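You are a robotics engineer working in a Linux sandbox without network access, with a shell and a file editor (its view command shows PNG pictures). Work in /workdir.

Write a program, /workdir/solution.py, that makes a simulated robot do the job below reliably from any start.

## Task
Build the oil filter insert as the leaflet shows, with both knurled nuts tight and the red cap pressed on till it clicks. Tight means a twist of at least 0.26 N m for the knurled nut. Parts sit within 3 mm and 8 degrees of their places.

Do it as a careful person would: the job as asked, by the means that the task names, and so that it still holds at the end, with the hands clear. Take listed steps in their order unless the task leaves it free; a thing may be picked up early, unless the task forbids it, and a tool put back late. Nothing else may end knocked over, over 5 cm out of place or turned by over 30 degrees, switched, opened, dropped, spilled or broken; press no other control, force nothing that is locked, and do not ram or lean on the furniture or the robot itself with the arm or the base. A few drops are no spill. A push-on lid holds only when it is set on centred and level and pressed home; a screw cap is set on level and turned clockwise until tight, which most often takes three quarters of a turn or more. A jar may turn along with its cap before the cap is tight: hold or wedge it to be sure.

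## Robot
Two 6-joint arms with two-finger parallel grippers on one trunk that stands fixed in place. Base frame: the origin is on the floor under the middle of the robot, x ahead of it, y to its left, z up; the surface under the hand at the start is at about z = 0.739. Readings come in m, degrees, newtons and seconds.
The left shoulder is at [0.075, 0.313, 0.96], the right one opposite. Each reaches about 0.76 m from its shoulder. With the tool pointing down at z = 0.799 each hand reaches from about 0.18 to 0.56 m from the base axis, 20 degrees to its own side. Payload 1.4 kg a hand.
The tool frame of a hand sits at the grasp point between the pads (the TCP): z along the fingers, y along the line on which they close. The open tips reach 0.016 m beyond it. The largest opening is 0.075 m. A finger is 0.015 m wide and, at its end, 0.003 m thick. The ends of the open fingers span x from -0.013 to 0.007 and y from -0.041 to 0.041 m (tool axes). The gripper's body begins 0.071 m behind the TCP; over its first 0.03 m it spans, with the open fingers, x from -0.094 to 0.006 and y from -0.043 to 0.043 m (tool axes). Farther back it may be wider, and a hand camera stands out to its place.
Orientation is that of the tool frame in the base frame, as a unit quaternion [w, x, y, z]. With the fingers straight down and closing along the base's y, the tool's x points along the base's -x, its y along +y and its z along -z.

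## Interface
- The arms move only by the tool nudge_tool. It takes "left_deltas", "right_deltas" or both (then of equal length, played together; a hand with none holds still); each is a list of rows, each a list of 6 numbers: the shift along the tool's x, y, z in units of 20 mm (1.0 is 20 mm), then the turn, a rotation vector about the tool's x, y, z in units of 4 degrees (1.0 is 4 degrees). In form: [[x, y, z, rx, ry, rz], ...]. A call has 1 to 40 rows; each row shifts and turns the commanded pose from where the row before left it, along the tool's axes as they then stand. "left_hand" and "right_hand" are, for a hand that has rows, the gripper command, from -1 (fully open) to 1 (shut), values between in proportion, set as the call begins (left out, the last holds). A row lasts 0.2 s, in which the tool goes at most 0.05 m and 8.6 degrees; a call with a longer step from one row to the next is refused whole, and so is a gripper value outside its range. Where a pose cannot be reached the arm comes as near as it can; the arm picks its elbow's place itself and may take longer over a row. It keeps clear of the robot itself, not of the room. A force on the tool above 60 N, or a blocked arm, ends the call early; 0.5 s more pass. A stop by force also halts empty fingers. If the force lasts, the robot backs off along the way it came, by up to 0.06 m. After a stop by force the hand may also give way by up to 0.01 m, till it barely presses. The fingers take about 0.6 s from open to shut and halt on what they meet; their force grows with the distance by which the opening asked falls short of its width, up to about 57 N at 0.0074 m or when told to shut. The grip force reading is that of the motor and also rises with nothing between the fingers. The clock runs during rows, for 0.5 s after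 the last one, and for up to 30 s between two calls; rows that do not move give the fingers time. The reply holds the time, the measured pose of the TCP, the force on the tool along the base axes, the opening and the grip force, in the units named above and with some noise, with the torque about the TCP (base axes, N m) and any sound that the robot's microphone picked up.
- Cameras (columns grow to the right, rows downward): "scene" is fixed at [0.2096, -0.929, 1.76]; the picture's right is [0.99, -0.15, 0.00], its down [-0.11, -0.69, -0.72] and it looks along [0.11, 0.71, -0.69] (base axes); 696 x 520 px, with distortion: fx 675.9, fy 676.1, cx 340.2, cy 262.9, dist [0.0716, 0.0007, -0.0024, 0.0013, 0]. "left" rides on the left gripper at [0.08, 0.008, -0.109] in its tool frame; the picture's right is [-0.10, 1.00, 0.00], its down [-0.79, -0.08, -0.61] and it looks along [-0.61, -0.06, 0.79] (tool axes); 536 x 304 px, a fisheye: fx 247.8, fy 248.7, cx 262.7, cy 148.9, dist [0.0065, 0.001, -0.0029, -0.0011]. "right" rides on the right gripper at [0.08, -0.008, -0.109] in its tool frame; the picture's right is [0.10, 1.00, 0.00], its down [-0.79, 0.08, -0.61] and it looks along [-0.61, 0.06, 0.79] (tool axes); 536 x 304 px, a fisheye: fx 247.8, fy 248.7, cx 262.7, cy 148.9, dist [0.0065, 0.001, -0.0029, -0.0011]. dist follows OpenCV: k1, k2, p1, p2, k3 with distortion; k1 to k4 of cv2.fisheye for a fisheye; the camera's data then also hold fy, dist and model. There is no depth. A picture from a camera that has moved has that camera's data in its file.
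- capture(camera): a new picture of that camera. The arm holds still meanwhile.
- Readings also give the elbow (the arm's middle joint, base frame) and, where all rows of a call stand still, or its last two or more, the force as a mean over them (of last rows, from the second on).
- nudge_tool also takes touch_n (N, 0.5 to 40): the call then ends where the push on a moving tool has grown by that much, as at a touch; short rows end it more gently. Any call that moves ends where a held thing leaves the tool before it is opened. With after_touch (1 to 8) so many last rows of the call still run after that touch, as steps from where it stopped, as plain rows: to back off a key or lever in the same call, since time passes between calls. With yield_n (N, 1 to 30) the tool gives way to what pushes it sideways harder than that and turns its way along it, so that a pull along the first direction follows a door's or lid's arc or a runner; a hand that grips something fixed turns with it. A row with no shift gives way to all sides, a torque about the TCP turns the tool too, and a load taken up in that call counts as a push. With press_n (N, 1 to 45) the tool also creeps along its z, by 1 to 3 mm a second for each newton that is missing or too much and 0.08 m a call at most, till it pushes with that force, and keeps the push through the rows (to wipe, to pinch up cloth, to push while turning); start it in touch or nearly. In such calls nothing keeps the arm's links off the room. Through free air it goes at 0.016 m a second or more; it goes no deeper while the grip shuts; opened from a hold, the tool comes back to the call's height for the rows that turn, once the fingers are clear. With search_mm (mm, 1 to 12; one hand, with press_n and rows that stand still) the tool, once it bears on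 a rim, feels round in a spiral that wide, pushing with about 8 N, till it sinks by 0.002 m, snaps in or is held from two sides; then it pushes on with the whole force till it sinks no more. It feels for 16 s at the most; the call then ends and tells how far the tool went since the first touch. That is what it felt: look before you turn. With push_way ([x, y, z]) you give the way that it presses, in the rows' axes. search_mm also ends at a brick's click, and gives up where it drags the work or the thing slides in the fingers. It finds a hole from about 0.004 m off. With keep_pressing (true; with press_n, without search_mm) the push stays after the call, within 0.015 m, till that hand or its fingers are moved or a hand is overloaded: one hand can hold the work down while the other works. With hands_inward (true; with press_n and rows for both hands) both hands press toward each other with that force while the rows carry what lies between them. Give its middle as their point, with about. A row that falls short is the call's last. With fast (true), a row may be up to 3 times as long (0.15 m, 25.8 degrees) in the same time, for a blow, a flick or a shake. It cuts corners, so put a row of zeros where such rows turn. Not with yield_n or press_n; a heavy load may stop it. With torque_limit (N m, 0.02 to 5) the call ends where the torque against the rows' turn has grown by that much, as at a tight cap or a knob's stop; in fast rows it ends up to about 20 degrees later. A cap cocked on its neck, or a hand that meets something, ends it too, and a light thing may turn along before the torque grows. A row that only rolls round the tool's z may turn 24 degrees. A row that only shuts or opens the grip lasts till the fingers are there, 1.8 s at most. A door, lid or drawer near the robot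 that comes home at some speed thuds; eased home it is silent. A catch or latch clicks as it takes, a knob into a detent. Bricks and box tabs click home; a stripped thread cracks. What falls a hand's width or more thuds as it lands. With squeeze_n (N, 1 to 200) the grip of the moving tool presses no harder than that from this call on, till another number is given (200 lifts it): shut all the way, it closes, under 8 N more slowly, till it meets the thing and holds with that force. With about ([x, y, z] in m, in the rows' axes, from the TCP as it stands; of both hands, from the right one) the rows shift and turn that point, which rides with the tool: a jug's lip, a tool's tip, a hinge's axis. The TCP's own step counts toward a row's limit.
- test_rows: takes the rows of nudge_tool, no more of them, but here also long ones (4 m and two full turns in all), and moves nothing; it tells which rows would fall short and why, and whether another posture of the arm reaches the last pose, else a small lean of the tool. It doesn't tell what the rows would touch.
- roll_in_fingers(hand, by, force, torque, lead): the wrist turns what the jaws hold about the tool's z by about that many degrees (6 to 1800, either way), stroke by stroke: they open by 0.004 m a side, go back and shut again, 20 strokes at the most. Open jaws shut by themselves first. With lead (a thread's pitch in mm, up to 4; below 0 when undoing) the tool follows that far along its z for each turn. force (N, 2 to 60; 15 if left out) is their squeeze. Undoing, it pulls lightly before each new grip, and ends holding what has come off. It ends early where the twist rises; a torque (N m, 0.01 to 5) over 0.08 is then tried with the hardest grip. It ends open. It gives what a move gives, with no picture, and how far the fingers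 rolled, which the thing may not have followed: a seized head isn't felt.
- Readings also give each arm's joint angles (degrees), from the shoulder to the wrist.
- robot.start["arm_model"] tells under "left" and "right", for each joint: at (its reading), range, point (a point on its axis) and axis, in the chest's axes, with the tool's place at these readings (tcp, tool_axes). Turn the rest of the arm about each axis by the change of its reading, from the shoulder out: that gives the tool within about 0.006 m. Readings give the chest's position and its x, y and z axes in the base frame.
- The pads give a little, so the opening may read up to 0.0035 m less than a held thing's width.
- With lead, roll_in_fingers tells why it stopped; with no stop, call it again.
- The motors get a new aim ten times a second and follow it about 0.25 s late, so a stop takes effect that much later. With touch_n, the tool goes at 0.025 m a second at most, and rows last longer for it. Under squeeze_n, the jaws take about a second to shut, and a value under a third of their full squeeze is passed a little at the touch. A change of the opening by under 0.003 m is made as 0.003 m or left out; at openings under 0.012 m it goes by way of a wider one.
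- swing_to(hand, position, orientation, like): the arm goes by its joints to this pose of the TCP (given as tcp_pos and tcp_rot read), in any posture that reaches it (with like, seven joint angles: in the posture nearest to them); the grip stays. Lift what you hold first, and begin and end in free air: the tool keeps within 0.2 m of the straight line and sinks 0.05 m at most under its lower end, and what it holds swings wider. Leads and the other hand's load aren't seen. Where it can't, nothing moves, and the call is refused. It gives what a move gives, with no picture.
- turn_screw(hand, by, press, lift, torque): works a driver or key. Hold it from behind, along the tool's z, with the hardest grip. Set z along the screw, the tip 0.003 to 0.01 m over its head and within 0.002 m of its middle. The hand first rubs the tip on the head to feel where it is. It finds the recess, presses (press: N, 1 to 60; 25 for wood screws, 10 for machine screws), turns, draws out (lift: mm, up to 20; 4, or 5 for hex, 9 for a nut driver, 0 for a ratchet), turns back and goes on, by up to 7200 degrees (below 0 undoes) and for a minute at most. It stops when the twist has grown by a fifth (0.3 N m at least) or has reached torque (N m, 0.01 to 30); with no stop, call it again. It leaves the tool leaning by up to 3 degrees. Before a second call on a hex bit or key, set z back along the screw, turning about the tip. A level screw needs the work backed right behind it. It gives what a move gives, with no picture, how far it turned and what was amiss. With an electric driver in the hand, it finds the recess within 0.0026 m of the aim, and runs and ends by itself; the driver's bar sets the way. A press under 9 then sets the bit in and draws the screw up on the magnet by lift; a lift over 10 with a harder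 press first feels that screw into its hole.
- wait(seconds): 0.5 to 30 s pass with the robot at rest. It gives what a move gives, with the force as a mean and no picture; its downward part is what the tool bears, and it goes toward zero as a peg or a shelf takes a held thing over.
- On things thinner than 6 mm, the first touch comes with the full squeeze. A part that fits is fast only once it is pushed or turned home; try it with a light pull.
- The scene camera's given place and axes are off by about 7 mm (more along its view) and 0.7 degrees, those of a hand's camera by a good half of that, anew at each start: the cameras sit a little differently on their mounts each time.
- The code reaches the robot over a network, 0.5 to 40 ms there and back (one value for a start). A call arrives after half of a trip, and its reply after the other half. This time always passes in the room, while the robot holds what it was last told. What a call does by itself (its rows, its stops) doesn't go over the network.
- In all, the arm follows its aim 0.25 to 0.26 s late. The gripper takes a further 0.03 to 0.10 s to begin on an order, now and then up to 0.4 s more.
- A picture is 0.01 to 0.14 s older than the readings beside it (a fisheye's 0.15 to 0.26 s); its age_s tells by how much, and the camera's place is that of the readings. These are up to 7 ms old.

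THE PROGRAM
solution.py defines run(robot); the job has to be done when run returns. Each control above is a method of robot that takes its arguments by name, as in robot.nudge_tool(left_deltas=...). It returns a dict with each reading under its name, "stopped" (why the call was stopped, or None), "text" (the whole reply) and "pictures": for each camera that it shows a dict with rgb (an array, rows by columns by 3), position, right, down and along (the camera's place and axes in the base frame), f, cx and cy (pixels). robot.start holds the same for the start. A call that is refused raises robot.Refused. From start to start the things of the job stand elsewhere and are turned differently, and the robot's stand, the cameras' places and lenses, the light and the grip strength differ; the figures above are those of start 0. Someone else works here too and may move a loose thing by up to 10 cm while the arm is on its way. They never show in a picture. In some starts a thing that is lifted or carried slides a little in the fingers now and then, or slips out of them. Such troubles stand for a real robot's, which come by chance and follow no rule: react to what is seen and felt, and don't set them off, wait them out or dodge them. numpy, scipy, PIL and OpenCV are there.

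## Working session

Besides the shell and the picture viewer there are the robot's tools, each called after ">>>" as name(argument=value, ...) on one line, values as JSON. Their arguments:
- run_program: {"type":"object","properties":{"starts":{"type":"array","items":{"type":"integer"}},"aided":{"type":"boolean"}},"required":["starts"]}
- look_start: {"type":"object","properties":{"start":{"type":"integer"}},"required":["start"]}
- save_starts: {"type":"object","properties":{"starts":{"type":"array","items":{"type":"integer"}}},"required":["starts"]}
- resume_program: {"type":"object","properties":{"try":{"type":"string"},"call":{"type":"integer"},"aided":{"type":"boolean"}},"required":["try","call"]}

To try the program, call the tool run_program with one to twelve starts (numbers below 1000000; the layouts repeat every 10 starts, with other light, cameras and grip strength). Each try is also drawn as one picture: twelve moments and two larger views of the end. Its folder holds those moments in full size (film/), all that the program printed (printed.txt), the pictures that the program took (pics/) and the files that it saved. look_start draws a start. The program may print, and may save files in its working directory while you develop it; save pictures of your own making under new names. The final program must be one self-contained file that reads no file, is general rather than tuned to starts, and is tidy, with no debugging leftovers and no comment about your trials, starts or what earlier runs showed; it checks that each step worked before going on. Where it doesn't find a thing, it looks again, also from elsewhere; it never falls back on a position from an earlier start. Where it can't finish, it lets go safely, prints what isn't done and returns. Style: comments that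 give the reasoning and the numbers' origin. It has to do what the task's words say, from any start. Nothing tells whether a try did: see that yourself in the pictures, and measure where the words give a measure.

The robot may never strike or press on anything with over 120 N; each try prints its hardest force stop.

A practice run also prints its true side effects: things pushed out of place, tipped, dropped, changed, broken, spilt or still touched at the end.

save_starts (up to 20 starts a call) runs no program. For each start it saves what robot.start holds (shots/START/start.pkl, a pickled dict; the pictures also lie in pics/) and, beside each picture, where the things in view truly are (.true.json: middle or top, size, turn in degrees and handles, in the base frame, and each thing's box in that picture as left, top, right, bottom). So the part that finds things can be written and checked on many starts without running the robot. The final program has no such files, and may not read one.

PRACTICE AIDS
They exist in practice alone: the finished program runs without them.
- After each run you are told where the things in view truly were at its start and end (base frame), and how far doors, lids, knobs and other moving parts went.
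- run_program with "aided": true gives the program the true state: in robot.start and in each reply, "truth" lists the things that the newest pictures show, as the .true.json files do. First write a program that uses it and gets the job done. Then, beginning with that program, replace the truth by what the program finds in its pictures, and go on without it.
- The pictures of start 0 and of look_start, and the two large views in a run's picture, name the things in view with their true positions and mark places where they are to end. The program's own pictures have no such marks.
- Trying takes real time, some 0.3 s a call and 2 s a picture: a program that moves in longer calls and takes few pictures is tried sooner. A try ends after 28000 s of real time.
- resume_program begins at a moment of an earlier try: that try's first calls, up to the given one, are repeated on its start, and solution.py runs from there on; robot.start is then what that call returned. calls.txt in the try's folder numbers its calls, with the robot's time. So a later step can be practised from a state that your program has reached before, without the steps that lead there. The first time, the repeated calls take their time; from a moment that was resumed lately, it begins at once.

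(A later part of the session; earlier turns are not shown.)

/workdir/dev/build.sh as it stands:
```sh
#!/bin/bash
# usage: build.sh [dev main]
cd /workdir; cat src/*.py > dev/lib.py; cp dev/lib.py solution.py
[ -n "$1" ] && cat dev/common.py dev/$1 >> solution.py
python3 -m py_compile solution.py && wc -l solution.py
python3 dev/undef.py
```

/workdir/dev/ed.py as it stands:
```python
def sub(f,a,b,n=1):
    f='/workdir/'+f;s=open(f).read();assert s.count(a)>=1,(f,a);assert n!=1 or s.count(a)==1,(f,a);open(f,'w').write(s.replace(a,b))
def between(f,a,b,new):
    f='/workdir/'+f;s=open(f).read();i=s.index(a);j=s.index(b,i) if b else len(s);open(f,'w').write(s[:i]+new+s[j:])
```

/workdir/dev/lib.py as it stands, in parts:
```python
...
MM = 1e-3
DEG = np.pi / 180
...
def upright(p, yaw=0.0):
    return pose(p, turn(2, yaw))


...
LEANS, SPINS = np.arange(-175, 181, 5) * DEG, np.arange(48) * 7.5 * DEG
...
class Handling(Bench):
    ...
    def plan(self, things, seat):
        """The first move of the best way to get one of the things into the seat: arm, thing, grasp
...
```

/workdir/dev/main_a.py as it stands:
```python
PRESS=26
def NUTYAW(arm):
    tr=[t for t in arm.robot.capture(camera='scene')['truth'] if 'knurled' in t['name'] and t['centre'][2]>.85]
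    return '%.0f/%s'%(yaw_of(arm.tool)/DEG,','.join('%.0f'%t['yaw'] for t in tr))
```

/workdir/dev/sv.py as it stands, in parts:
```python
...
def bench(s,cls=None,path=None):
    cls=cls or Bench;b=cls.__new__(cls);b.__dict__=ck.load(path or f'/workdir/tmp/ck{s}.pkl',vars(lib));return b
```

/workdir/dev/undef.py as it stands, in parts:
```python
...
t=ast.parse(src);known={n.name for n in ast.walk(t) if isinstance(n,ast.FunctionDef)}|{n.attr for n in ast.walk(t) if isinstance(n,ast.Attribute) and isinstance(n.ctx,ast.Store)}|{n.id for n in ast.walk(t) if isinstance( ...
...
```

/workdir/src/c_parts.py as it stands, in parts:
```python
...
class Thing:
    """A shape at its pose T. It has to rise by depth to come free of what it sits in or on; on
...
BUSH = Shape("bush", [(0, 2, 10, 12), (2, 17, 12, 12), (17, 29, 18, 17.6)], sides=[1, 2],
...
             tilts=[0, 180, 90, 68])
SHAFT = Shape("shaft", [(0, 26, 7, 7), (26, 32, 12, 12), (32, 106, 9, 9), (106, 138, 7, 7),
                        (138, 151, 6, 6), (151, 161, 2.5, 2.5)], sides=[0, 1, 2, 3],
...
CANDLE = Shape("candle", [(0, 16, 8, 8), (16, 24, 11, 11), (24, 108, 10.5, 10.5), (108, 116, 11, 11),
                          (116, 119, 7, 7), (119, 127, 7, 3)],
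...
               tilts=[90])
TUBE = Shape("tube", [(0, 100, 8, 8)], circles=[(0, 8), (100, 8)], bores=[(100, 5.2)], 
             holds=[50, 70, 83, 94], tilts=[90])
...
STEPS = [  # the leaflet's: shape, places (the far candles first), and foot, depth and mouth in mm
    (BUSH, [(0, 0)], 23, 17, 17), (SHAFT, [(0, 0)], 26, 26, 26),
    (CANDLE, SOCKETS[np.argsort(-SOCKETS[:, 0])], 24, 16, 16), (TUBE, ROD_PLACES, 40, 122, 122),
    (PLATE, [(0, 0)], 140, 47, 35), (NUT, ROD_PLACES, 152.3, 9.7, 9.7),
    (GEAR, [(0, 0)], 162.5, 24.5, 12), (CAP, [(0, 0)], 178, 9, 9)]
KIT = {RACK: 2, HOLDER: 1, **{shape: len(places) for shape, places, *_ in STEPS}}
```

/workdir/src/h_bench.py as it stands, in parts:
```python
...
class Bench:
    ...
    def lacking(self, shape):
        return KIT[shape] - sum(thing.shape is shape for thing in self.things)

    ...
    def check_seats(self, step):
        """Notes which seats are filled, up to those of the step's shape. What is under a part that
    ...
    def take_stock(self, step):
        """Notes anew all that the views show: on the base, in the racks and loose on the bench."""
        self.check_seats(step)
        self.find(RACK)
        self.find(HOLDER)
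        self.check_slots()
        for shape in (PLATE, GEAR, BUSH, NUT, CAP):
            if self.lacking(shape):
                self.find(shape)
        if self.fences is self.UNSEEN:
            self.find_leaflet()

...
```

```bash
cd /workdir/dev && python3 - <<'EOF'
from ed import *
sub('src/h_bench.py','if self.fences is self.UNSEEN:','if step is None:')
EOF
./build.sh main_a.py >/dev/null; cat > t42.py <<'EOF'
"""offline: stock + plan for old first checkpoints"""
from sv import *
import sys,glob
N=[]
lib.note=lambda tag,d,*m:N.append((tag,*m));lib.say=lambda *a,**k:None
def old(s):
    f=sorted(glob.glob('../runs/022_start%s/ck*.pkl'%s),key=os.path.getsize)[-1];b=bench(0,Job,f)
    b.fixed=b.things[:4];b.things=list(b.fixed);b.fast=[];b.slots=[]
    b.seats=[Thing(shape, upright([*place, foot * MM]), depth * MM, mouth * MM) for shape, places, foot, depth, mouth in STEPS for place in places];return b
if __name__=='__main__':
  for s in sys.argv[1:]:
    b=old(s);t=time.time();N.clear();b.take_stock(None);t1=time.time()-t;pres=[n[1] for n in N];th=list(b.things);ab=[]
    for sh in(BUSH,SHAFT,CANDLE,TUBE): N.clear();b.things=list(th);b.check_seats(sh);ab+=[max(n[1] for n in N)]
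    b.things=th;out=[];t=time.time()
    for seat in b.seats:
        arm,x,i,pl=b.plan([t for t in b.things if t.shape is seat.shape and t not in b.seats],seat)
        out.append('%s%.0f/%.0f%s'%(arm.name[0],LEANS[i[1]]/DEG,seat.shape.holds[i[0]]*1e3,'' if pl is seat else '!!'));b.things.remove(x);b.things.append(seat)
    print(s,'%.0fs %.0fs'%(t1,time.time()-t),[k.name for k in KIT if b.lacking(k)],'present',min(pres),'absent',ab,*out)
EOF
(python3 t42.py 10 11 12 13 14 > ../tmp/o1 2>&1 &  python3 t42.py 15 16 17 18 19 > ../tmp/o2 2>&1; wait); cat ../tmp/o1 ../tmp/o2
```

```text
10 46s 11s [] present 72 absent [34, 32, 30, 32] l15/23 l25/92 l20/78 l30/98 l15/98 r30/98 l15/78 l15/78 r20/78 r15/98 l20/83 l35/83 r35/15 l15/9 r30/9 l20/8 l20/8
11 47s 8s [] present 82 absent [30, 34, 33, 29] l35/23 l40/92 l50/112 r45/98 l40/98 r40/98 l30/78 r30/78 r40/78 l30/112 l55/70 l55/94 r45/15 l35/9 r35/9 l40/8 l40/8
12 43s 7s [] present 75 absent [32, 33, 28, 25] l25/23 l30/92 l40/78 r50/98 l30/98 r45/98 l20/78 l25/78 r35/78 l20/98 l45/70 l45/83 r45/15 l25/9 r40/9 l35/8 l35/8
Traceback (most recent call last):
  File "/workdir/dev/t42.py", line 16, in <module>
    arm,x,i,pl=b.plan([t for t in b.things if t.shape is seat.shape and t not in b.seats],seat)
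               ~~~~~~^^^^^^^^^^^^^^^^^^^^^^^^^^^^^^^^^^^^^^^^^^^^^^^^^^^^^^^^^^^^^^^^^^^^^^^^^^
  File "/workdir/dev/lib.py", line 1491, in plan
    thing = min(starts, key=lambda thing: best_move(starts[thing])[0])
ValueError: min() iterable argument is empty
15 45s 10s [] present 76 absent [31, 32, 34, 34] l20/23 l25/92 l35/78 r40/78 l30/98 r35/98 l15/78 l25/78 r25/78 l30/98 l45/70 l45/83 r35/15 l25/9 r30/9 l30/8 l30/8
16 46s 8s [] present 72 absent [30, 30, 24, 28] r30/23 l45/70 l50/98 r45/98 l40/98 r35/98 l30/78 r25/78 l30/98 l40/98 l50/70 l55/94 r40/15 l35/9 r30/9 r40/8 l40/8
17 43s 7s [] present 79 absent [34, 32, 37, 31] l15/23 l25/92 l30/78 l35/112 l20/98 r40/98 l15/78 l30/78 r30/78 l35/98 l25/83 l35/70 r50/15 l15/9 l30/9 l35/8 l25/8
18 38s 8s [] present 78 absent [33, 29, 28, 30] l20/23 l25/92 l35/78 r35/78 l30/98 r25/98 l15/78 r15/78 l15/78 l20/98 l45/70 l45/83 r30/15 l25/9 r20/9 r30/8 l30/8
19 41s 8s [] present 81 absent [31, 28, 30, 30] l35/23 l40/92 l45/98 r45/98 l40/98 r35/98 r25/78 l40/78 l30/98 l35/98 l50/70 l60/94 r35/15 l35/9 r35/9 r35/8 r40/8
```

```bash
cd /workdir && ls && ls src dev && wc -l src/*.py
```

```text
__pycache__
dev
pics
runs
shots
solution.py
src
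start0
tmp
dev:
__pycache__
build.sh
bundle.py
ck.py
common.py
devbot.py
ed.py
errfit.py
ev.py
fake.py
fing.py
fit1.py
fit2.py
fit3.py
kin.py
lib.py
logs.py
main_a.py
main_b.py
main_c.py
main_close.py
main_d.py
main_survey.py
mont.py
plot.py
rec.py
show.py
sv.py
t1.py
t10.py
t11.py
t12.py
t13.py
t14.py
t15.py
t16.py
t17.py
t18.py
t19.py
t2.py
t20.py
t21.py
t22.py
t23.py
t24.py
t25.py
t26.py
t27.py
t28.py
t29.py
t3.py
t30.py
t31.py
t32.py
t33.py
t34.py
t35.py
t36.py
t37.py
t38.py
t39.py
t4.py
t40.py
t41.py
t42.py
t5.py
t6.py
t7.py
t8.py
t9.py
undef.py

src:
a_basics.py
b_vision.py
c_parts.py
d_hand.py
e_model.py
f_arm.py
g_space.py
h_bench.py
i_plan.py
j_job.py
k_job.py
  185 src/a_basics.py
  277 src/b_vision.py
  181 src/c_parts.py
   49 src/d_hand.py
  114 src/e_model.py
  202 src/f_arm.py
  118 src/g_space.py
  262 src/h_bench.py
   79 src/i_plan.py
  195 src/j_job.py
  164 src/k_job.py
 1826 total
```

```bash
cd /workdir && cat src/a_*.py src/b_*.py src/c_*.py
```

```text
"""Builds the oil filter insert: bush, shaft, 8 candles, 2 tubes, top plate, 2 nuts, gear, cap.

The arms' readings are several degrees off, so each arm first calibrates itself on the drilled
base, which is bolted to the bench. All later work is done in the base's frame, here "the world":
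origin on the bench under the middle of the base, y along the line of the two tie rods, z up.
Parts are found and measured by laying their known outlines on the edges in the pictures.
The base is too far off for a hand that points straight down, so every grasp leans; a small
planner chooses the hand, its lean and its heading for reach and clearance.
Lengths are in metres and angles in radians, unless a name or a comment says otherwise.
"""
import collections
import functools
import itertools

import cv2
import numpy as np
from scipy.ndimage import gaussian_filter1d, maximum_filter
from scipy.spatial import ConvexHull
from scipy.spatial.distance import cdist
from scipy.spatial.transform import Rotation

MM = 1e-3
DEG = np.pi / 180
EX, EY, EZ = np.eye(3)
norm = np.linalg.norm


class Trouble(Exception):
    """A step did not work out."""


# ---------------------------------------------------------------- geometry
# A pose is a 4 x 4 matrix; most helpers also take stacks of them.

def unit(v):
    return v / (norm(v, axis=-1, keepdims=True) + 1e-12)


def turn(axis, angle):
    """Rotation matrices about coordinate axis 0, 1 or 2."""
    angle = np.asarray(angle, float)
    i, j = (axis + 1) % 3, (axis + 2) % 3
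    R = np.zeros(angle.shape + (3, 3))
    R[..., axis, axis] = 1
    R[..., i, i] = R[..., j, j] = np.cos(angle)
    R[..., j, i] = np.sin(angle)
    R[..., i, j] = -np.sin(angle)
    return R


def rot_exp(v):
    return cv2.Rodrigues(np.array(v, float))[0]


def rot_log(R):
    return Rotation.from_matrix(R).as_rotvec()


def pose(p=(0, 0, 0), R=np.eye(3)):
    p, R = np.asarray(p, float), np.asarray(R, float)
    T = np.zeros(np.broadcast_shapes(p.shape[:-1], R.shape[:-2]) + (4, 4))
    T[..., :3, :3], T[..., :3, 3], T[..., 3, 3] = R, p, 1
    return T


def inv(T):
    R = np.swapaxes(T[..., :3, :3], -1, -2)
    return pose(-(R @ T[..., :3, 3:])[..., 0], R)


def apply(T, P):
    """Points P (n x 3) carried by each pose of T."""
    return np.asarray(P, float) @ np.swapaxes(T[..., :3, :3], -1, -2) + T[..., None, :3, 3]


def point(T, p):
    return T[..., :3, :3] @ np.asarray(p, float) + T[..., :3, 3]


def shifted(T, d):
    return pose(T[..., :3, 3] + d, T[..., :3, :3])


def moved(T, d):
    """T shifted by d[:3] and turned about its own origin by the rotation vector d[3:]."""
    return pose(T[:3, 3] + d[:3], rot_exp(d[3:]) @ T[:3, :3])


def offset(A, B):
    """The d for which moved(B, d) is A."""
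    return np.r_[A[:3, 3] - B[:3, 3], rot_log(A[:3, :3] @ B[:3, :3].T)]


def upright(p, yaw=0.0):
    return pose(p, turn(2, yaw))


def yaw_of(T):
    return np.arctan2(T[..., 1, 0], T[..., 0, 0])


def lean_of(T):
    return np.arccos(np.clip(T[..., 2, 2], -1, 1))


def wrap(angle, period=2 * np.pi):
    return (angle + period / 2) % period - period / 2


def ring(radius, count, z=0.0, phase=0.0):
    a = phase + np.arange(count) * 2 * np.pi / count
    return np.c_[radius * np.cos(a), radius * np.sin(a), np.full(count, z)]


def grid(*axes):
    return np.stack(np.meshgrid(*axes, indexing="ij"), -1).reshape(-1, len(axes))


def attitude(heading, lean):
    """Tool axes with a level closing line and the fingers leaning from down toward heading."""
    return turn(2, heading) @ turn(1, np.pi - np.asarray(lean))


# ---------------------------------------------------------------- arm kinematics
# Link lengths and joint ranges are those of robot.start["arm_model"], with the right arm's
# signs. Poses here are relative to the point where the first axis meets the shoulder's level.

SHOULDER, UPPER_ARM, WRIST = 0.02, 0.264, 0.074
FOREARM, TOOL = np.array([-0.06, 0, 0.245]), np.array([0.044, 0, 0.1663])
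JOINT_LOW = np.array([-148, -88, 2, -88, 2, -118]) * DEG
JOINT_HIGH = np.array([148, 118, 175, 88, 178, 118]) * DEG
STRETCHED = 22 * DEG  # the elbow is straight at 14 degrees; keep away from that


def chain(q):
    """The tool's pose, and a point on each joint's axis and its direction."""
    R1 = turn(2, q[..., 0])
    R2 = R1 @ turn(1, q[..., 1])
    R3 = R2 @ turn(1, q[..., 2])
    R4 = R3 @ turn(1, q[..., 3])
    R = R4 @ turn(0, q[..., 4] - np.pi / 2) @ turn(2, q[..., 5])
    shoulder = R1[..., 0] * SHOULDER
    elbow = shoulder + R2[..., 2] * UPPER_ARM
    wrist = elbow + R3 @ FOREARM
    hub = wrist + R4[..., 2] * WRIST
    points = np.stack([0 * hub, shoulder, elbow, wrist, hub, hub], -2)
    axes = np.stack([R1[..., 2], R1[..., 1], R1[..., 1], R1[..., 1], R4[..., 0], R[..., 2]], -2)
    return pose(hub + R @ TOOL, R), points, axes


def joints_for(T):
    """Joint angles with the elbow up; a pose out of reach gives a straight elbow."""
    hub = T[..., :3, 3] - T[..., :3, :3] @ TOOL
    q1 = np.arctan2(hub[..., 1], hub[..., 0])
    M = turn(2, -q1) @ T[..., :3, :3]
    pitch = np.arctan2(M[..., 0, 2], M[..., 2, 2]) % (2 * np.pi)
    q5 = np.arccos(np.clip(M[..., 1, 2], -1, 1))
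    N = turn(0, np.pi / 2 - q5) @ turn(1, -pitch) @ M
    x = np.hypot(hub[..., 0], hub[..., 1]) - SHOULDER - WRIST * np.sin(pitch)
    z = hub[..., 2] - WRIST * np.cos(pitch)
    a, b = UPPER_ARM, norm(FOREARM)
    bend = np.arccos(np.clip((x * x + z * z - a * a - b * b) / (2 * a * b), -1, 1))
    q2 = np.arctan2(x, z) - np.arctan2(b * np.sin(bend), a + b * np.cos(bend))
    q3 = bend + np.arctan2(-FOREARM[0], FOREARM[2])
    return np.stack([q1, q2, q3, pitch - q2 - q3, q5, np.arctan2(N[..., 1, 0], N[..., 0, 0])], -1)


def joint_room(q):
    """How far the joint that is nearest to its end still is from it."""
    room = np.minimum(q - JOINT_LOW, JOINT_HIGH - q).min(-1)
    return np.minimum(room, (q[..., 2] - STRETCHED) / 3)


def motion_per_joint(points, axes, at):
    """6 x 6: shift of the point at, and turn, for a unit turn of each joint."""
    return np.c_[np.cross(axes, at - points), axes].T


def sag_levers(q):
    """For the three pitch joints: how far out from each the weight behind it hangs."""
    T, points, axes = chain(q)
    weight = points[..., 4, :] + 0.06 * T[..., :3, 2]
    levers = np.cross(axes[..., 1:4, :], weight[..., None, :] - points[..., 1:4, :])
    return -levers[..., 2]


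# ---------------------------------------------------------------- pictures

def sample(image, uv):
    """Bilinear reading of an image at any array of pixel positions."""
    flat = uv.reshape(-1, 2).astype(np.float32)
    rows = np.zeros((-(-max(len(flat), 1) // 512) * 512, 2), np.float32)
    rows[:len(flat)] = flat
    out = cv2.remap(image, rows.reshape(-1, 512, 2), None, cv2.INTER_LINEAR,
                    borderMode=cv2.BORDER_REPLICATE)
    return out.reshape((-1,) + image.shape[2:])[:len(flat)].reshape(uv.shape[:-1] + image.shape[2:])


def given_pose(picture):
    U, _, V = np.linalg.svd(np.array([picture["right"], picture["down"], picture["along"]]).T)
    return pose(picture["position"], U @ V)


class View:
    """A picture with its camera's pose T, and the convex pieces of the hand that block it."""

    def __init__(self, picture, T, blockers=()):
        self.picture, self.T, self.blockers = picture, T, blockers
        self.focus = np.array([picture["f"], picture["fy"]])
        self.middle = np.array([picture["cx"], picture["cy"]])
        self.dist = np.array(picture["dist"])
        self.size = np.array(picture["rgb"].shape[1::-1])

    @property
    @functools.lru_cache(6)
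    def light(self):
        """Blur spreads light, not grey values: only in linear light does an edge stay in place."""
        return cv2.LUT(np.asarray(self.picture["rgb"], np.uint8), np.float32(np.linspace(0, 1, 256) ** 2.2))

    @property
    def eye(self):
        return self.T[:3, 3]

    def pixels(self, P):
        """Where points show, by the fisheye model of OpenCV."""
        X = (P - self.eye) @ self.T[:3, :3]
        r = np.hypot(X[..., 0], X[..., 1]) + 1e-12
        t = np.arctan2(r, X[..., 2])
        s, k = np.minimum(t * t, 2.0), self.dist
        xy = X[..., :2] * (t * (1 + s * (k[0] + s * (k[1] + s * (k[2] + s * k[3])))) / r)[..., None]
        return xy * self.focus + self.middle

    def pixel_rates(self, P):
        """Pixels of the points, and how they move per metre (n x 2 x 3)."""
        uv = self.pixels(P)
        return uv, np.stack([(self.pixels(P + 1e-5 * e) - uv) * 1e5 for e in np.eye(3)], -1)

    def framed(self, uv, border=2.0):
        inside = ((uv > border) & (uv < self.size - 1 - border)).all(-1)
        return inside & (norm(uv - self.size / 2, axis=-1) < self.size[0] / 2 - border)  # black corners

    @functools.lru_cache(6)
    def slopes(self):
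        """Relative change of each colour per pixel, across and down."""
        soft = cv2.GaussianBlur(self.light, (0, 0), 0.8)
        level = cv2.GaussianBlur(self.light, (0, 0), 1.5) + DARKNESS
        return [cv2.Sobel(soft, -1, *d, scale=1 / 8) / level for d in ((1, 0), (0, 1))]

    def sees(self, P, columns=()):
        """Which points are in the picture and not behind the hand or one of the columns."""
        free = self.framed(self.pixels(P))
        way = self.eye - P
        for planes in self.blockers:
            planes = planes @ inv(self.T)
            start, rate = P @ planes[:, :3].T + planes[:, 3], way @ planes[:, :3].T
            cut = -start / np.where(abs(rate) < 1e-9, 1e-9, rate)
            enter = np.where(rate <= -1e-9, cut, 0).max(1, initial=0)
            free &= enter >= np.where(rate > -1e-9, cut, 1).min(1, initial=1)
        if len(columns):
            free &= ~pierces(P, way, np.asarray(columns)).any(1)
        return free


DARKNESS = 0.012  # linear light below which a picture is mostly grain


def pierces(P, way, columns):
    """Whether the stretch from P to P + way runs through each column (foot, axis, height, radius)."""
    foot, axis, height, radius = columns[:, :3], columns[:, 3:6], columns[:, 6], columns[:, 7]
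    rel = P[:, None] - foot
    z, dz = (rel * axis).sum(-1), way @ axis.T
    dz = np.where(abs(dz) < 1e-9, 1e-9, dz)
    a = (way * way).sum(-1)[:, None] - dz * dz + 1e-12
    b = (rel * way[:, None]).sum(-1) - z * dz
    square = b * b - a * ((rel * rel).sum(-1) - z * z - radius ** 2)
    root = np.sqrt(np.maximum(square, 0))
    enter = np.maximum(np.maximum((-b - root) / a, np.minimum(-z / dz, (height - z) / dz)), 0)
    leave = np.minimum(np.minimum((-b + root) / a, np.maximum(-z / dz, (height - z) / dz)), 1)
    return (square > 0) & (enter < leave)


# An outline is an array with a row for each point on an edge: its place (3), the edge's
# direction (3), the direction out of the thing (3), and whether it is brighter outside (1),
# darker (-1) or may be either (0).

def circle_edge(radius, z, centre=(0, 0), brighter=0, pitch=2 * MM):
    out = ring(1.0, int(np.clip(2 * np.pi * radius / pitch, 12, 90)))
    return np.c_[out * radius + [*centre, z], np.cross(EZ, out), out, np.full(len(out), brighter)]


def line_edge(a, b, out, brighter=0, pitch=2.5 * MM):
    a, b = np.asarray(a, float), np.asarray(b, float)
    count = int(np.clip(norm(b - a) / pitch, 2, 30))
    t = (np.arange(count)[:, None] + 0.5) / count
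    return np.c_[a + t * (b - a), np.tile(np.r_[unit(b - a), out, brighter], (count, 1))]


def box_edge(half, z, brighter=0, pitch=2.5 * MM):
    corners = np.array([[1, 1, 0], [-1, 1, 0], [-1, -1, 0], [1, -1, 0], [1, 1, 0]]) * [*half, 0] + z * EZ
    return np.vstack([line_edge(a, b, np.cross(unit(b - a), EZ), brighter, pitch)
                      for a, b in zip(corners, corners[1:])])


def carried(T, outline):
    R = T[:3, :3].T
    return np.c_[apply(T, outline[:, :3]), outline[:, 3:6] @ R, outline[:, 6:9] @ R, outline[:, 9]]


def carry_columns(T, columns):
    return np.c_[apply(T, columns[:, :3]), columns[:, 3:6] @ T[:3, :3].T, columns[:, 6:]]


def across(view, outline):
    """Pixels of an outline, its outward normals in the picture, and the pixels' rates."""
    uv, rates = view.pixel_rates(outline[:, :3])
    along = unit((rates @ outline[:, 3:6, None])[..., 0])
    normal = np.c_[-along[:, 1], along[:, 0]]
    outward = ((rates @ outline[:, 6:9, None])[..., 0] * normal).sum(1)
    return uv, normal * np.where(outward < 0, -1, 1)[:, None], rates


def find_edges(view, outline, window):
    """How many pixels outside of each outline point the picture's edge lies, how surely (0 to 1),
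    and how many pixels the point moves that way per metre."""
    uv, normal, rates = across(view, outline)
    steps = np.arange(-window - 3, window + 3.01, 0.5)
    line = uv[:, None] + normal[:, None] * steps[:, None]
    beside = (normal[:, ::-1] * [1, -1])[:, None] * 0.8
    profile = sample(view.light, np.array([line - beside, line, line + beside])).mean(0)
    level = profile.mean(1, keepdims=True)
    level = (level + level.mean(2, keepdims=True)) / 2 + DARKNESS
    slope = 2 * gaussian_filter1d(profile / level, 1.5, axis=1, order=1)
    size = np.sqrt((slope ** 2).mean(2))
    peak = (size[:, 1:-1] > size[:, :-2]) & (size[:, 1:-1] >= size[:, 2:])
    peak &= (slope.mean(2)[:, 1:-1] * outline[:, 9:] >= 0) & (abs(steps[1:-1]) <= window)
    # A step of a tenth in brightness gives 0.04 a pixel, which is just above grain and wood figure.
    sure = size[:, 1:-1] ** 2 / (size[:, 1:-1] ** 2 + 0.05 ** 2) * peak
    best = (sure * size[:, 1:-1] ** 0.5 * np.exp(-(steps[1:-1] / window) ** 2)).argmax(1)
    row = np.arange(len(uv))
    a, b, c = (size[row, best + k] for k in range(3))
    found = steps[best + 1] + 0.25 * np.clip((a - c) / np.minimum(a - 2 * b + c, -1e-9), -2, 2)
    return found, sure[row, best], (normal[:, :, None] * rates).sum(1)


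def edge_strength(view, uv, normal, brighter):
    """0 to 1: how clear an edge with this normal the picture has at each pixel position."""
    gx, gy = (sample(s, uv) for s in view.slopes())
    nx, ny = normal[..., :1].astype(np.float32), normal[..., 1:].astype(np.float32)
    slope, cross = gx * nx + gy * ny, gy * nx - gx * ny
    size = np.maximum((slope ** 2 - 2 * cross ** 2).mean(-1), 0)
    return size / (size + 0.07 ** 2) * (slope.mean(-1) * brighter >= 0) * view.framed(uv)


def best_pose(views, outline_of, T, poses):
    """The one of the poses, all near T, at which the outline meets the most edges, and their share."""
    total, count = np.zeros(len(poses)), 0
    for view in views:
        outline = outline_of(view, T)
        outline = outline[::len(outline) // 120 + 1]
        if len(outline):
            _, normal, _ = across(view, outline)
            uv = view.pixels(apply(poses @ inv(T), outline[:, :3]))
            total += edge_strength(view, uv, normal, outline[:, 9]).sum(1)
            count += len(outline)
    return poses[total.argmax()] if count else T, total.max() / max(count, 1)


class Fit:
    """Lays an outline on the edges in the views, starting at the pose start.
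< truncated lines 370-377 >
...e, windows=(5, 3, 2, 1.5, 1.5)):
        self.T = expected if start is None else start
        self.H, self.g, self.support, self.count = np.zeros((6, 6)), np.zeros(6), 0.0, 0
        for window in windows:
            rows = []
            for view in views:
                outline = outline_of(view, self.T)
                if len(outline):
                    found, sure, rate = find_edges(view, outline, window)
                    rows.append(np.c_[found, sure, rate, np.cross(outline[:, :3] - self.T[:3, 3], rate)])
            if not rows:
                return
            rows = np.vstack(rows)
            found, sure, J = rows[:, 0], rows[:, 1], rows[:, 2:]
            pull, step = prior @ offset(expected, self.T), np.zeros(6)
            for scale in np.linspace(0.8, 0.4, 5) * window:
                weight = sure / (1 + ((found - J @ step) / scale) ** 2) ** 2 / self.PIXEL ** 2
                self.H = J.T @ (J * weight[:, None])
                step = np.linalg.solve(self.H + prior, J.T @ (weight * found) + pull)
            self.T = moved(self.T, step)
            left = found - J @ step
            self.g = J.T @ (weight * left)
            self.count, self.support = len(left), float((sure * (abs(left) < 1)).mean())


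def belief(shift, tilt, R=np.eye(3)):
    """Inverse covariance of a pose from its spreads along and about the axes R."""
    P = np.zeros((6, 6))
    P[:3, :3] = R / np.broadcast_to(shift, 3) ** 2 @ R.T
    P[3:, 3:] = R / np.broadcast_to(tilt, 3) ** 2 @ R.T
    return P


class Chart:
    """The views laid flat on the level plane at height z and averaged.

    Only what lies at that height falls on the same spot in all of them. An edge is kept as a
    complex number with twice its normal's angle, so that it adds up whichever side is brighter.
    """
    STEP, BLOCK = 1.25 * MM, 4  # a pixel covers 1.4 mm of the bench from 0.35 m

    def __init__(self, views, low, high, z, columns=()):
        axes = [np.arange(a, b, self.STEP * self.BLOCK) for a, b in zip(low, high)]
        self.corner = np.array(low) - self.STEP * (self.BLOCK - 1) / 2
        spots = grid(*axes, [z])
        fine = lambda a: cv2.resize(a.reshape(*map(len, axes), -1).astype(np.float32), None,
                                    fx=self.BLOCK, fy=self.BLOCK)
        self.edges, self.colour, total = 0j, 0.0, 0.5  # a spot that only one view shows counts for less
        for view in views:
            way = view.eye - spots
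            weight = fine(view.sees(spots, columns) * np.clip(way[:, 2] * 0.4 ** 3 / norm(way, axis=1) ** 4, 0, 2))
            flat = np.log(cv2.GaussianBlur(sample(view.light, fine(view.pixels(spots))), (0, 0), 0.6) + DARKNESS)
            slope = (cv2.Scharr(flat, -1, 0, 1) + 1j * cv2.Scharr(flat, -1, 1, 0)) / 32
            edge = (slope * slope).mean(2)
            self.edges += weight * edge / (abs(edge) + 0.08 ** 2)
            self.colour += weight[..., None] * flat
            total += weight
        self.edges /= total
        self.colour /= total[..., None]

    def matches(self, outline, yaws, count, paint=None):
        """The upright poses on the bench at which a level outline meets the most edges.

        paint is (spots, hue): at these spots, the logarithms of the colour times hue should make 1.
        """
        outline = outline[::len(outline) // 150 + 1]
        pad = int(norm(outline[:, :2], axis=1).max() / self.STEP) + 2
        spots, hue = paint or (np.zeros((1, 3)), np.zeros(3))
        edges, tint = np.pad(self.edges, pad), np.pad(np.clip(self.colour @ hue, 0, 1), pad)
        rows, columns = self.edges.shape

        def mean_at(field, points, weights):
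            cells = pad + np.round(points[:, :2] / self.STEP).astype(int)
            return sum(field[i:i + rows, j:j + columns] * weight
                       for (i, j), weight in zip(cells, weights.tolist())).real / len(cells)

        best, best_yaw = np.zeros((2, rows, columns))
        for yaw in yaws:
            turned = carried(upright((0, 0, 0), yaw), outline)
            score = mean_at(edges, turned, (turned[:, 6] - 1j * turned[:, 7]) ** 2)
            score += mean_at(tint, spots @ turn(2, yaw).T, np.ones(len(spots)))
            best_yaw[score > best] = yaw
            best = np.maximum(best, score)
        cells = np.argwhere(best == maximum_filter(best, 2 * max(pad // 2, 6) + 1))
        cells = cells[np.argsort(-best[tuple(cells.T)])[:count]]
        return [upright([*(self.corner + cell * self.STEP), 0], best_yaw[tuple(cell)]) for cell in cells]


# ---------------------------------------------------------------- the kit
# For clearance, what stands on the bench is a set of posts: upright boxes with rounded corners,
# as rows of x, y, yaw, half length, half width, rounding radius and top.

def post(centre, radius, top, half=(0, 0), yaw=0.0):
    return np.array([[centre[0], centre[1], yaw, *half, radius, top]])


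def ball_row(a, b, radius, count):
    return np.c_[np.linspace(a, b, count), np.full(count, radius)]


class Shape:
    """A part that is round about its z axis, measured in mm from its lowest point.

    sections are (from z, to z, radius there, radius here), circles are (z, radius) of the rims and
    colour borders that show, bores are (z, radius) of dark holes; more is any further outline.
    face is the height of the edges by which it is searched for, holds are the heights at which
    the fingers may take it, with their tips above floor, period is the turn after which it looks
    and fits the same, and tilts are the angles of its axis at which it can rest on a flat top.
    """

    def __init__(self, name, sections, circles=(), bores=(), more=(), sides=None,
                 face=0, holds=(), floor=0, period=0, tilts=(0,), paint=None, close_up=None):
        self.name, self.face, self.holds, self.period = name, face * MM, np.array(holds) * MM, period * DEG
        self.sections, self.floor, self.paint = np.array(sections, float) * MM, floor * MM, paint
        self.sides = self.sections if sides is None else self.sections[list(sides)]
        self.height, self.radius = self.sections[:, 1].max(), self.sections[:, 2:].max()
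        edges = [circle_edge(r * MM, z * MM) for z, r in circles]
        edges += [circle_edge(r * MM, z * MM, brighter=1) for z, r in bores]
        self.edges = np.vstack(edges + list(more) + [np.zeros((0, 10))])
        self.close_up = self.edges if close_up is None else np.vstack(close_up)
        self.balls = np.vstack([self.section_balls(*section) for section in self.sections])
        self.rests = [self.resting(tilt * DEG) for tilt in tilts]

    def resting(self, tilt):
        """The pose with that tilt in which the middle is over the origin and the lowest point at 0."""
        lowest = (self.sections[:, :2] * np.cos(tilt) - self.sections[:, 2:] * np.sin(tilt)).min()
        return pose([-self.height / 2 * np.sin(tilt), 0, -lowest], turn(1, tilt))

    @staticmethod
    def section_balls(low, high, *radii):
        radius, half = max(radii), (high - low) / 2
        if half >= radius:
            return ball_row((low + radius) * EZ, (high - radius) * EZ, radius, int(2 * half / radius))
        half = max(half, 3 * MM)
        centres = np.vstack([ring(r, int(r / (2 * MM)) + 3, low + half)
                             for r in np.arange(radius - half, 0, -16 * MM)] + [(low + half) * EZ])
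        return np.c_[centres, np.full(len(centres), half)]

    def width_at(self, z):
        """What the pads, 8 mm to either side of z, close on."""
        low, high = self.sections[:, :2].T
        return 2 * self.sections[(low < z + 8 * MM) & (high > z - 8 * MM), 2:].max()

    def columns(self, T, grow=0.0):
        low, high, radius = self.sections[:, 0], self.sections[:, 1], self.sections[:, 2:]
        radius = radius.max(1) if grow >= 0 else radius.min(1)
        return np.c_[T[:3, 3] + np.outer(low - grow, T[:3, 2]), np.tile(T[:3, 2], (len(low), 1)),
                     high - low + 2 * grow, radius + grow]

    def posts(self, T):
        axis, rows = T[:3, 2], []
        level = norm(axis[:2])
        for low, high, *radii in self.sections:
            middle, half = point(T, (low + high) / 2 * EZ), (high - low) / 2
            top = middle[2] + half * abs(axis[2]) + max(radii) * level
            # Seen from above, a leaning cylinder is a box whose corners are the rounder the steeper it is.
            corner = max(radii) * abs(axis[2])
            rows.append(post(middle, corner, top, (half * level, max(radii) - corner),
                             np.arctan2(axis[1], axis[0])))
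        return np.vstack(rows)

    def outline(self, view, T, others=()):
        """The edges that show in the view with the thing at T among other columns."""
        eye = point(inv(T), view.eye)
        far, bearing = np.hypot(eye[0], eye[1]) + 1e-9, np.arctan2(eye[1], eye[0])
        edges = [self.close_up if norm(eye) < 0.27 else self.edges]
        for low, high, r0, r1 in self.sides:
            grazing = (r0 + (eye[2] - low) * (r1 - r0) / (high - low)) / far
            for side in (-1, 1) if abs(grazing) < 0.9 else ():
                out = turn(2, bearing + side * np.arccos(grazing))[:, 0]
                edges.append(line_edge(out * r0 + EZ * low, out * r1 + EZ * high, out))
        outline = carried(T, np.vstack(edges))
        hiding = np.vstack([self.columns(T, -0.15 * MM), np.reshape(others, (-1, 8))])
        return outline[view.sees(outline[:, :3], hiding)]

    def tint(self, views, T, others=()):
        """About 1 where the views show the shape's paint, if it has any, with the thing at T."""
        if self.paint is None:
            return 1.0
        spots, hue = apply(T, self.paint[0]), self.paint[1]
        light = np.vstack([sample(v.light, v.pixels(spots))[v.sees(spots, others)] for v in views] + [np.ones(3)])
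        return np.median(np.log(light + DARKNESS) @ hue)


class Block(Shape):
    """A rack: a box on the bench, with its half sides and its top in mm."""

    def __init__(self, name, half, top, period):
        self.half = np.array(half) * MM
        super().__init__(name, [(0, top, min(half), min(half))], more=[box_edge(self.half, top * MM)],
                         sides=[], face=top, period=period)

    def posts(self, T):
        return post(T[:3, 3], 0, self.height, self.half, yaw_of(T))


class Thing:
    """A shape at its pose T. It has to rise by depth to come free of what it sits in or on; on
    the way down, the close fit begins at the height mouth."""

    def __init__(self, shape, T, depth=0.0, mouth=None):
        self.shape, self.T, self.depth, self.mouth = shape, T, depth, depth if mouth is None else mouth

    @property
    def place(self):
        return self.T[:3, 3]

    @property
    def middle(self):
        return point(self.T, self.shape.height / 2 * EZ)


def gear_teeth():
    """24 teeth between the radii of 23 and 27 mm; the first is 4.5 degrees from the square's axis."""
    angles = (15 * np.arange(24)[:, None] + 4.5 + [-4.7, -1.7, 1.7, 4.7]).ravel() * DEG
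    corners = turn(2, angles)[:, :, 0] * np.tile([23, 27, 27, 23], 24)[:, None] * MM + 14 * MM * EZ
    along = unit(np.roll(corners, -1, 0) - corners)
    return np.c_[(np.roll(corners, -1, 0) + corners) / 2, along, np.cross(along, EZ), np.zeros(96)]


# Weights for the logarithms of red, green and blue light: the cap has 7 times as much red as green,
# and the plate's rings a third as much blue as red and green.
RED, YELLOW = np.array([1, -1, 0]) / np.log(7), np.array([0.5, 0.5, -1]) / np.log(3)
DISC_TOP = 40 * MM
PITCH_RADIUS = 60 * MM
STATIONS = ring(PITCH_RADIUS, 10, phase=np.pi / 2)[:, :2]
ROD_PLACES, SOCKETS = STATIONS[[0, 5]], STATIONS[[1, 2, 3, 4, 6, 7, 8, 9]]
BASE = Shape("base", [(8, 40, 78, 78)], circles=[(40, 78)], bores=[(40, 12.5)], sides=[],
             more=[circle_edge(8.5 * MM, DISC_TOP, s, 1) for s in SOCKETS])
BASE_FOOT = Block("base", (90, 90), 8, 90)
ROD = Shape("rod", [(0, 116, 4, 4), (116, 122, 4, 2)], circles=[(122, 2)])
RACK = Block("candle rack", (52.7, 52.7), 24, 90)
HOLDER = Block("shaft holder", (26, 84), 32, 180)
BUSH = Shape("bush", [(0, 2, 10, 12), (2, 17, 12, 12), (17, 29, 18, 17.6)], sides=[1, 2],
             circles=[(2, 12), (17, 18), (29, 17.6)], bores=[(29, 8.4)], face=29, holds=[23], floor=17,
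             tilts=[0, 180, 90, 68])
SHAFT = Shape("shaft", [(0, 26, 7, 7), (26, 32, 12, 12), (32, 106, 9, 9), (106, 138, 7, 7),
                        (138, 151, 6, 6), (151, 161, 2.5, 2.5)], sides=[0, 1, 2, 3],
              circles=[(26, 12), (32, 12), (106, 9), (138, 7)], holds=[70, 92, 122], period=90, tilts=[92.5])
CANDLE = Shape("candle", [(0, 16, 8, 8), (16, 24, 11, 11), (24, 108, 10.5, 10.5), (108, 116, 11, 11),
                          (116, 119, 7, 7), (119, 127, 7, 3)],
               circles=[(16, 11), (24, 11), (108, 11), (116, 11), (116, 7), (127, 3)], holds=[78, 98, 112],
               tilts=[90])
TUBE = Shape("tube", [(0, 100, 8, 8)], circles=[(0, 8), (100, 8)], bores=[(100, 5.2)], 
             holds=[50, 70, 83, 94], tilts=[90])
PLATE = Shape("top plate", [(0, 6, 75, 75), (6, 22, 17.5, 17.5)], circles=[(6, 75), (22, 17.5)],
              bores=[(22, 7.6)], sides=[1], face=6, holds=[15], floor=6, period=180,
              more=[circle_edge(7.6 * MM, 6 * MM, s) for s in SOCKETS]
              + [circle_edge(r * MM, 6 * MM, s) for s in ROD_PLACES for r in (4.6, 9.3)],
              paint=(np.vstack([ring(7 * MM, 6, 6 * MM) + [*s, 0] for s in ROD_PLACES]), YELLOW))
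NUT = Shape("nut", [(0, 4, 10, 10), (4, 16, 12.8, 12.8)], circles=[(0, 10), (4, 12.8), (16, 12.8)],
            bores=[(16, 4.2)], sides=[1], face=16, holds=[9], tilts=[0, 180, 90])
GEAR_HOLE = box_edge((5.7 * MM, 5.7 * MM), 14 * MM, 1, 0.8 * MM)
GEAR = Shape("gear", [(0, 14, 27, 27)], circles=[(14, 24)], sides=[], face=14, holds=[8], period=90,
             more=[GEAR_HOLE], close_up=[GEAR_HOLE, gear_teeth()])
CAP = Shape("cap", [(0, 13, 9, 9), (13, 15, 9, 7)], circles=[(0, 9), (13, 9)], sides=[0], face=13, holds=[8],
            paint=(ring(5 * MM, 8, 15 * MM), RED), tilts=[0, 180, 90])
STOWAGE = {  # what each rack holds: shape, where its foot is, and how deep it sits, in mm
    RACK: [(CANDLE, (x, y, 8), 16) for x in (-28, 28) for y in (-28, 28)],
    HOLDER: [(SHAFT, (0, 0, 6), 26), (TUBE, (0, -58, 32), 23), (TUBE, (0, 58, 32), 23)]}
WEIGHTS = {BUSH: 1.2, SHAFT: 2.4, CANDLE: 0.8, TUBE: 0.9, PLATE: 3.0, NUT: 0.5, GEAR: 1.9, CAP: 0.0}  # newtons
STEPS = [  # the leaflet's: shape, places (the far candles first), and foot, depth and mouth in mm
    (BUSH, [(0, 0)], 23, 17, 17), (SHAFT, [(0, 0)], 26, 26, 26),
    (CANDLE, SOCKETS[np.argsort(-SOCKETS[:, 0])], 24, 16, 16), (TUBE, ROD_PLACES, 40, 122, 122),
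    (PLATE, [(0, 0)], 140, 47, 35), (NUT, ROD_PLACES, 152.3, 9.7, 9.7),
    (GEAR, [(0, 0)], 162.5, 24.5, 12), (CAP, [(0, 0)], 178, 9, 9)]
KIT = {RACK: 2, HOLDER: 1, **{shape: len(places) for shape, places, *_ in STEPS}}
```

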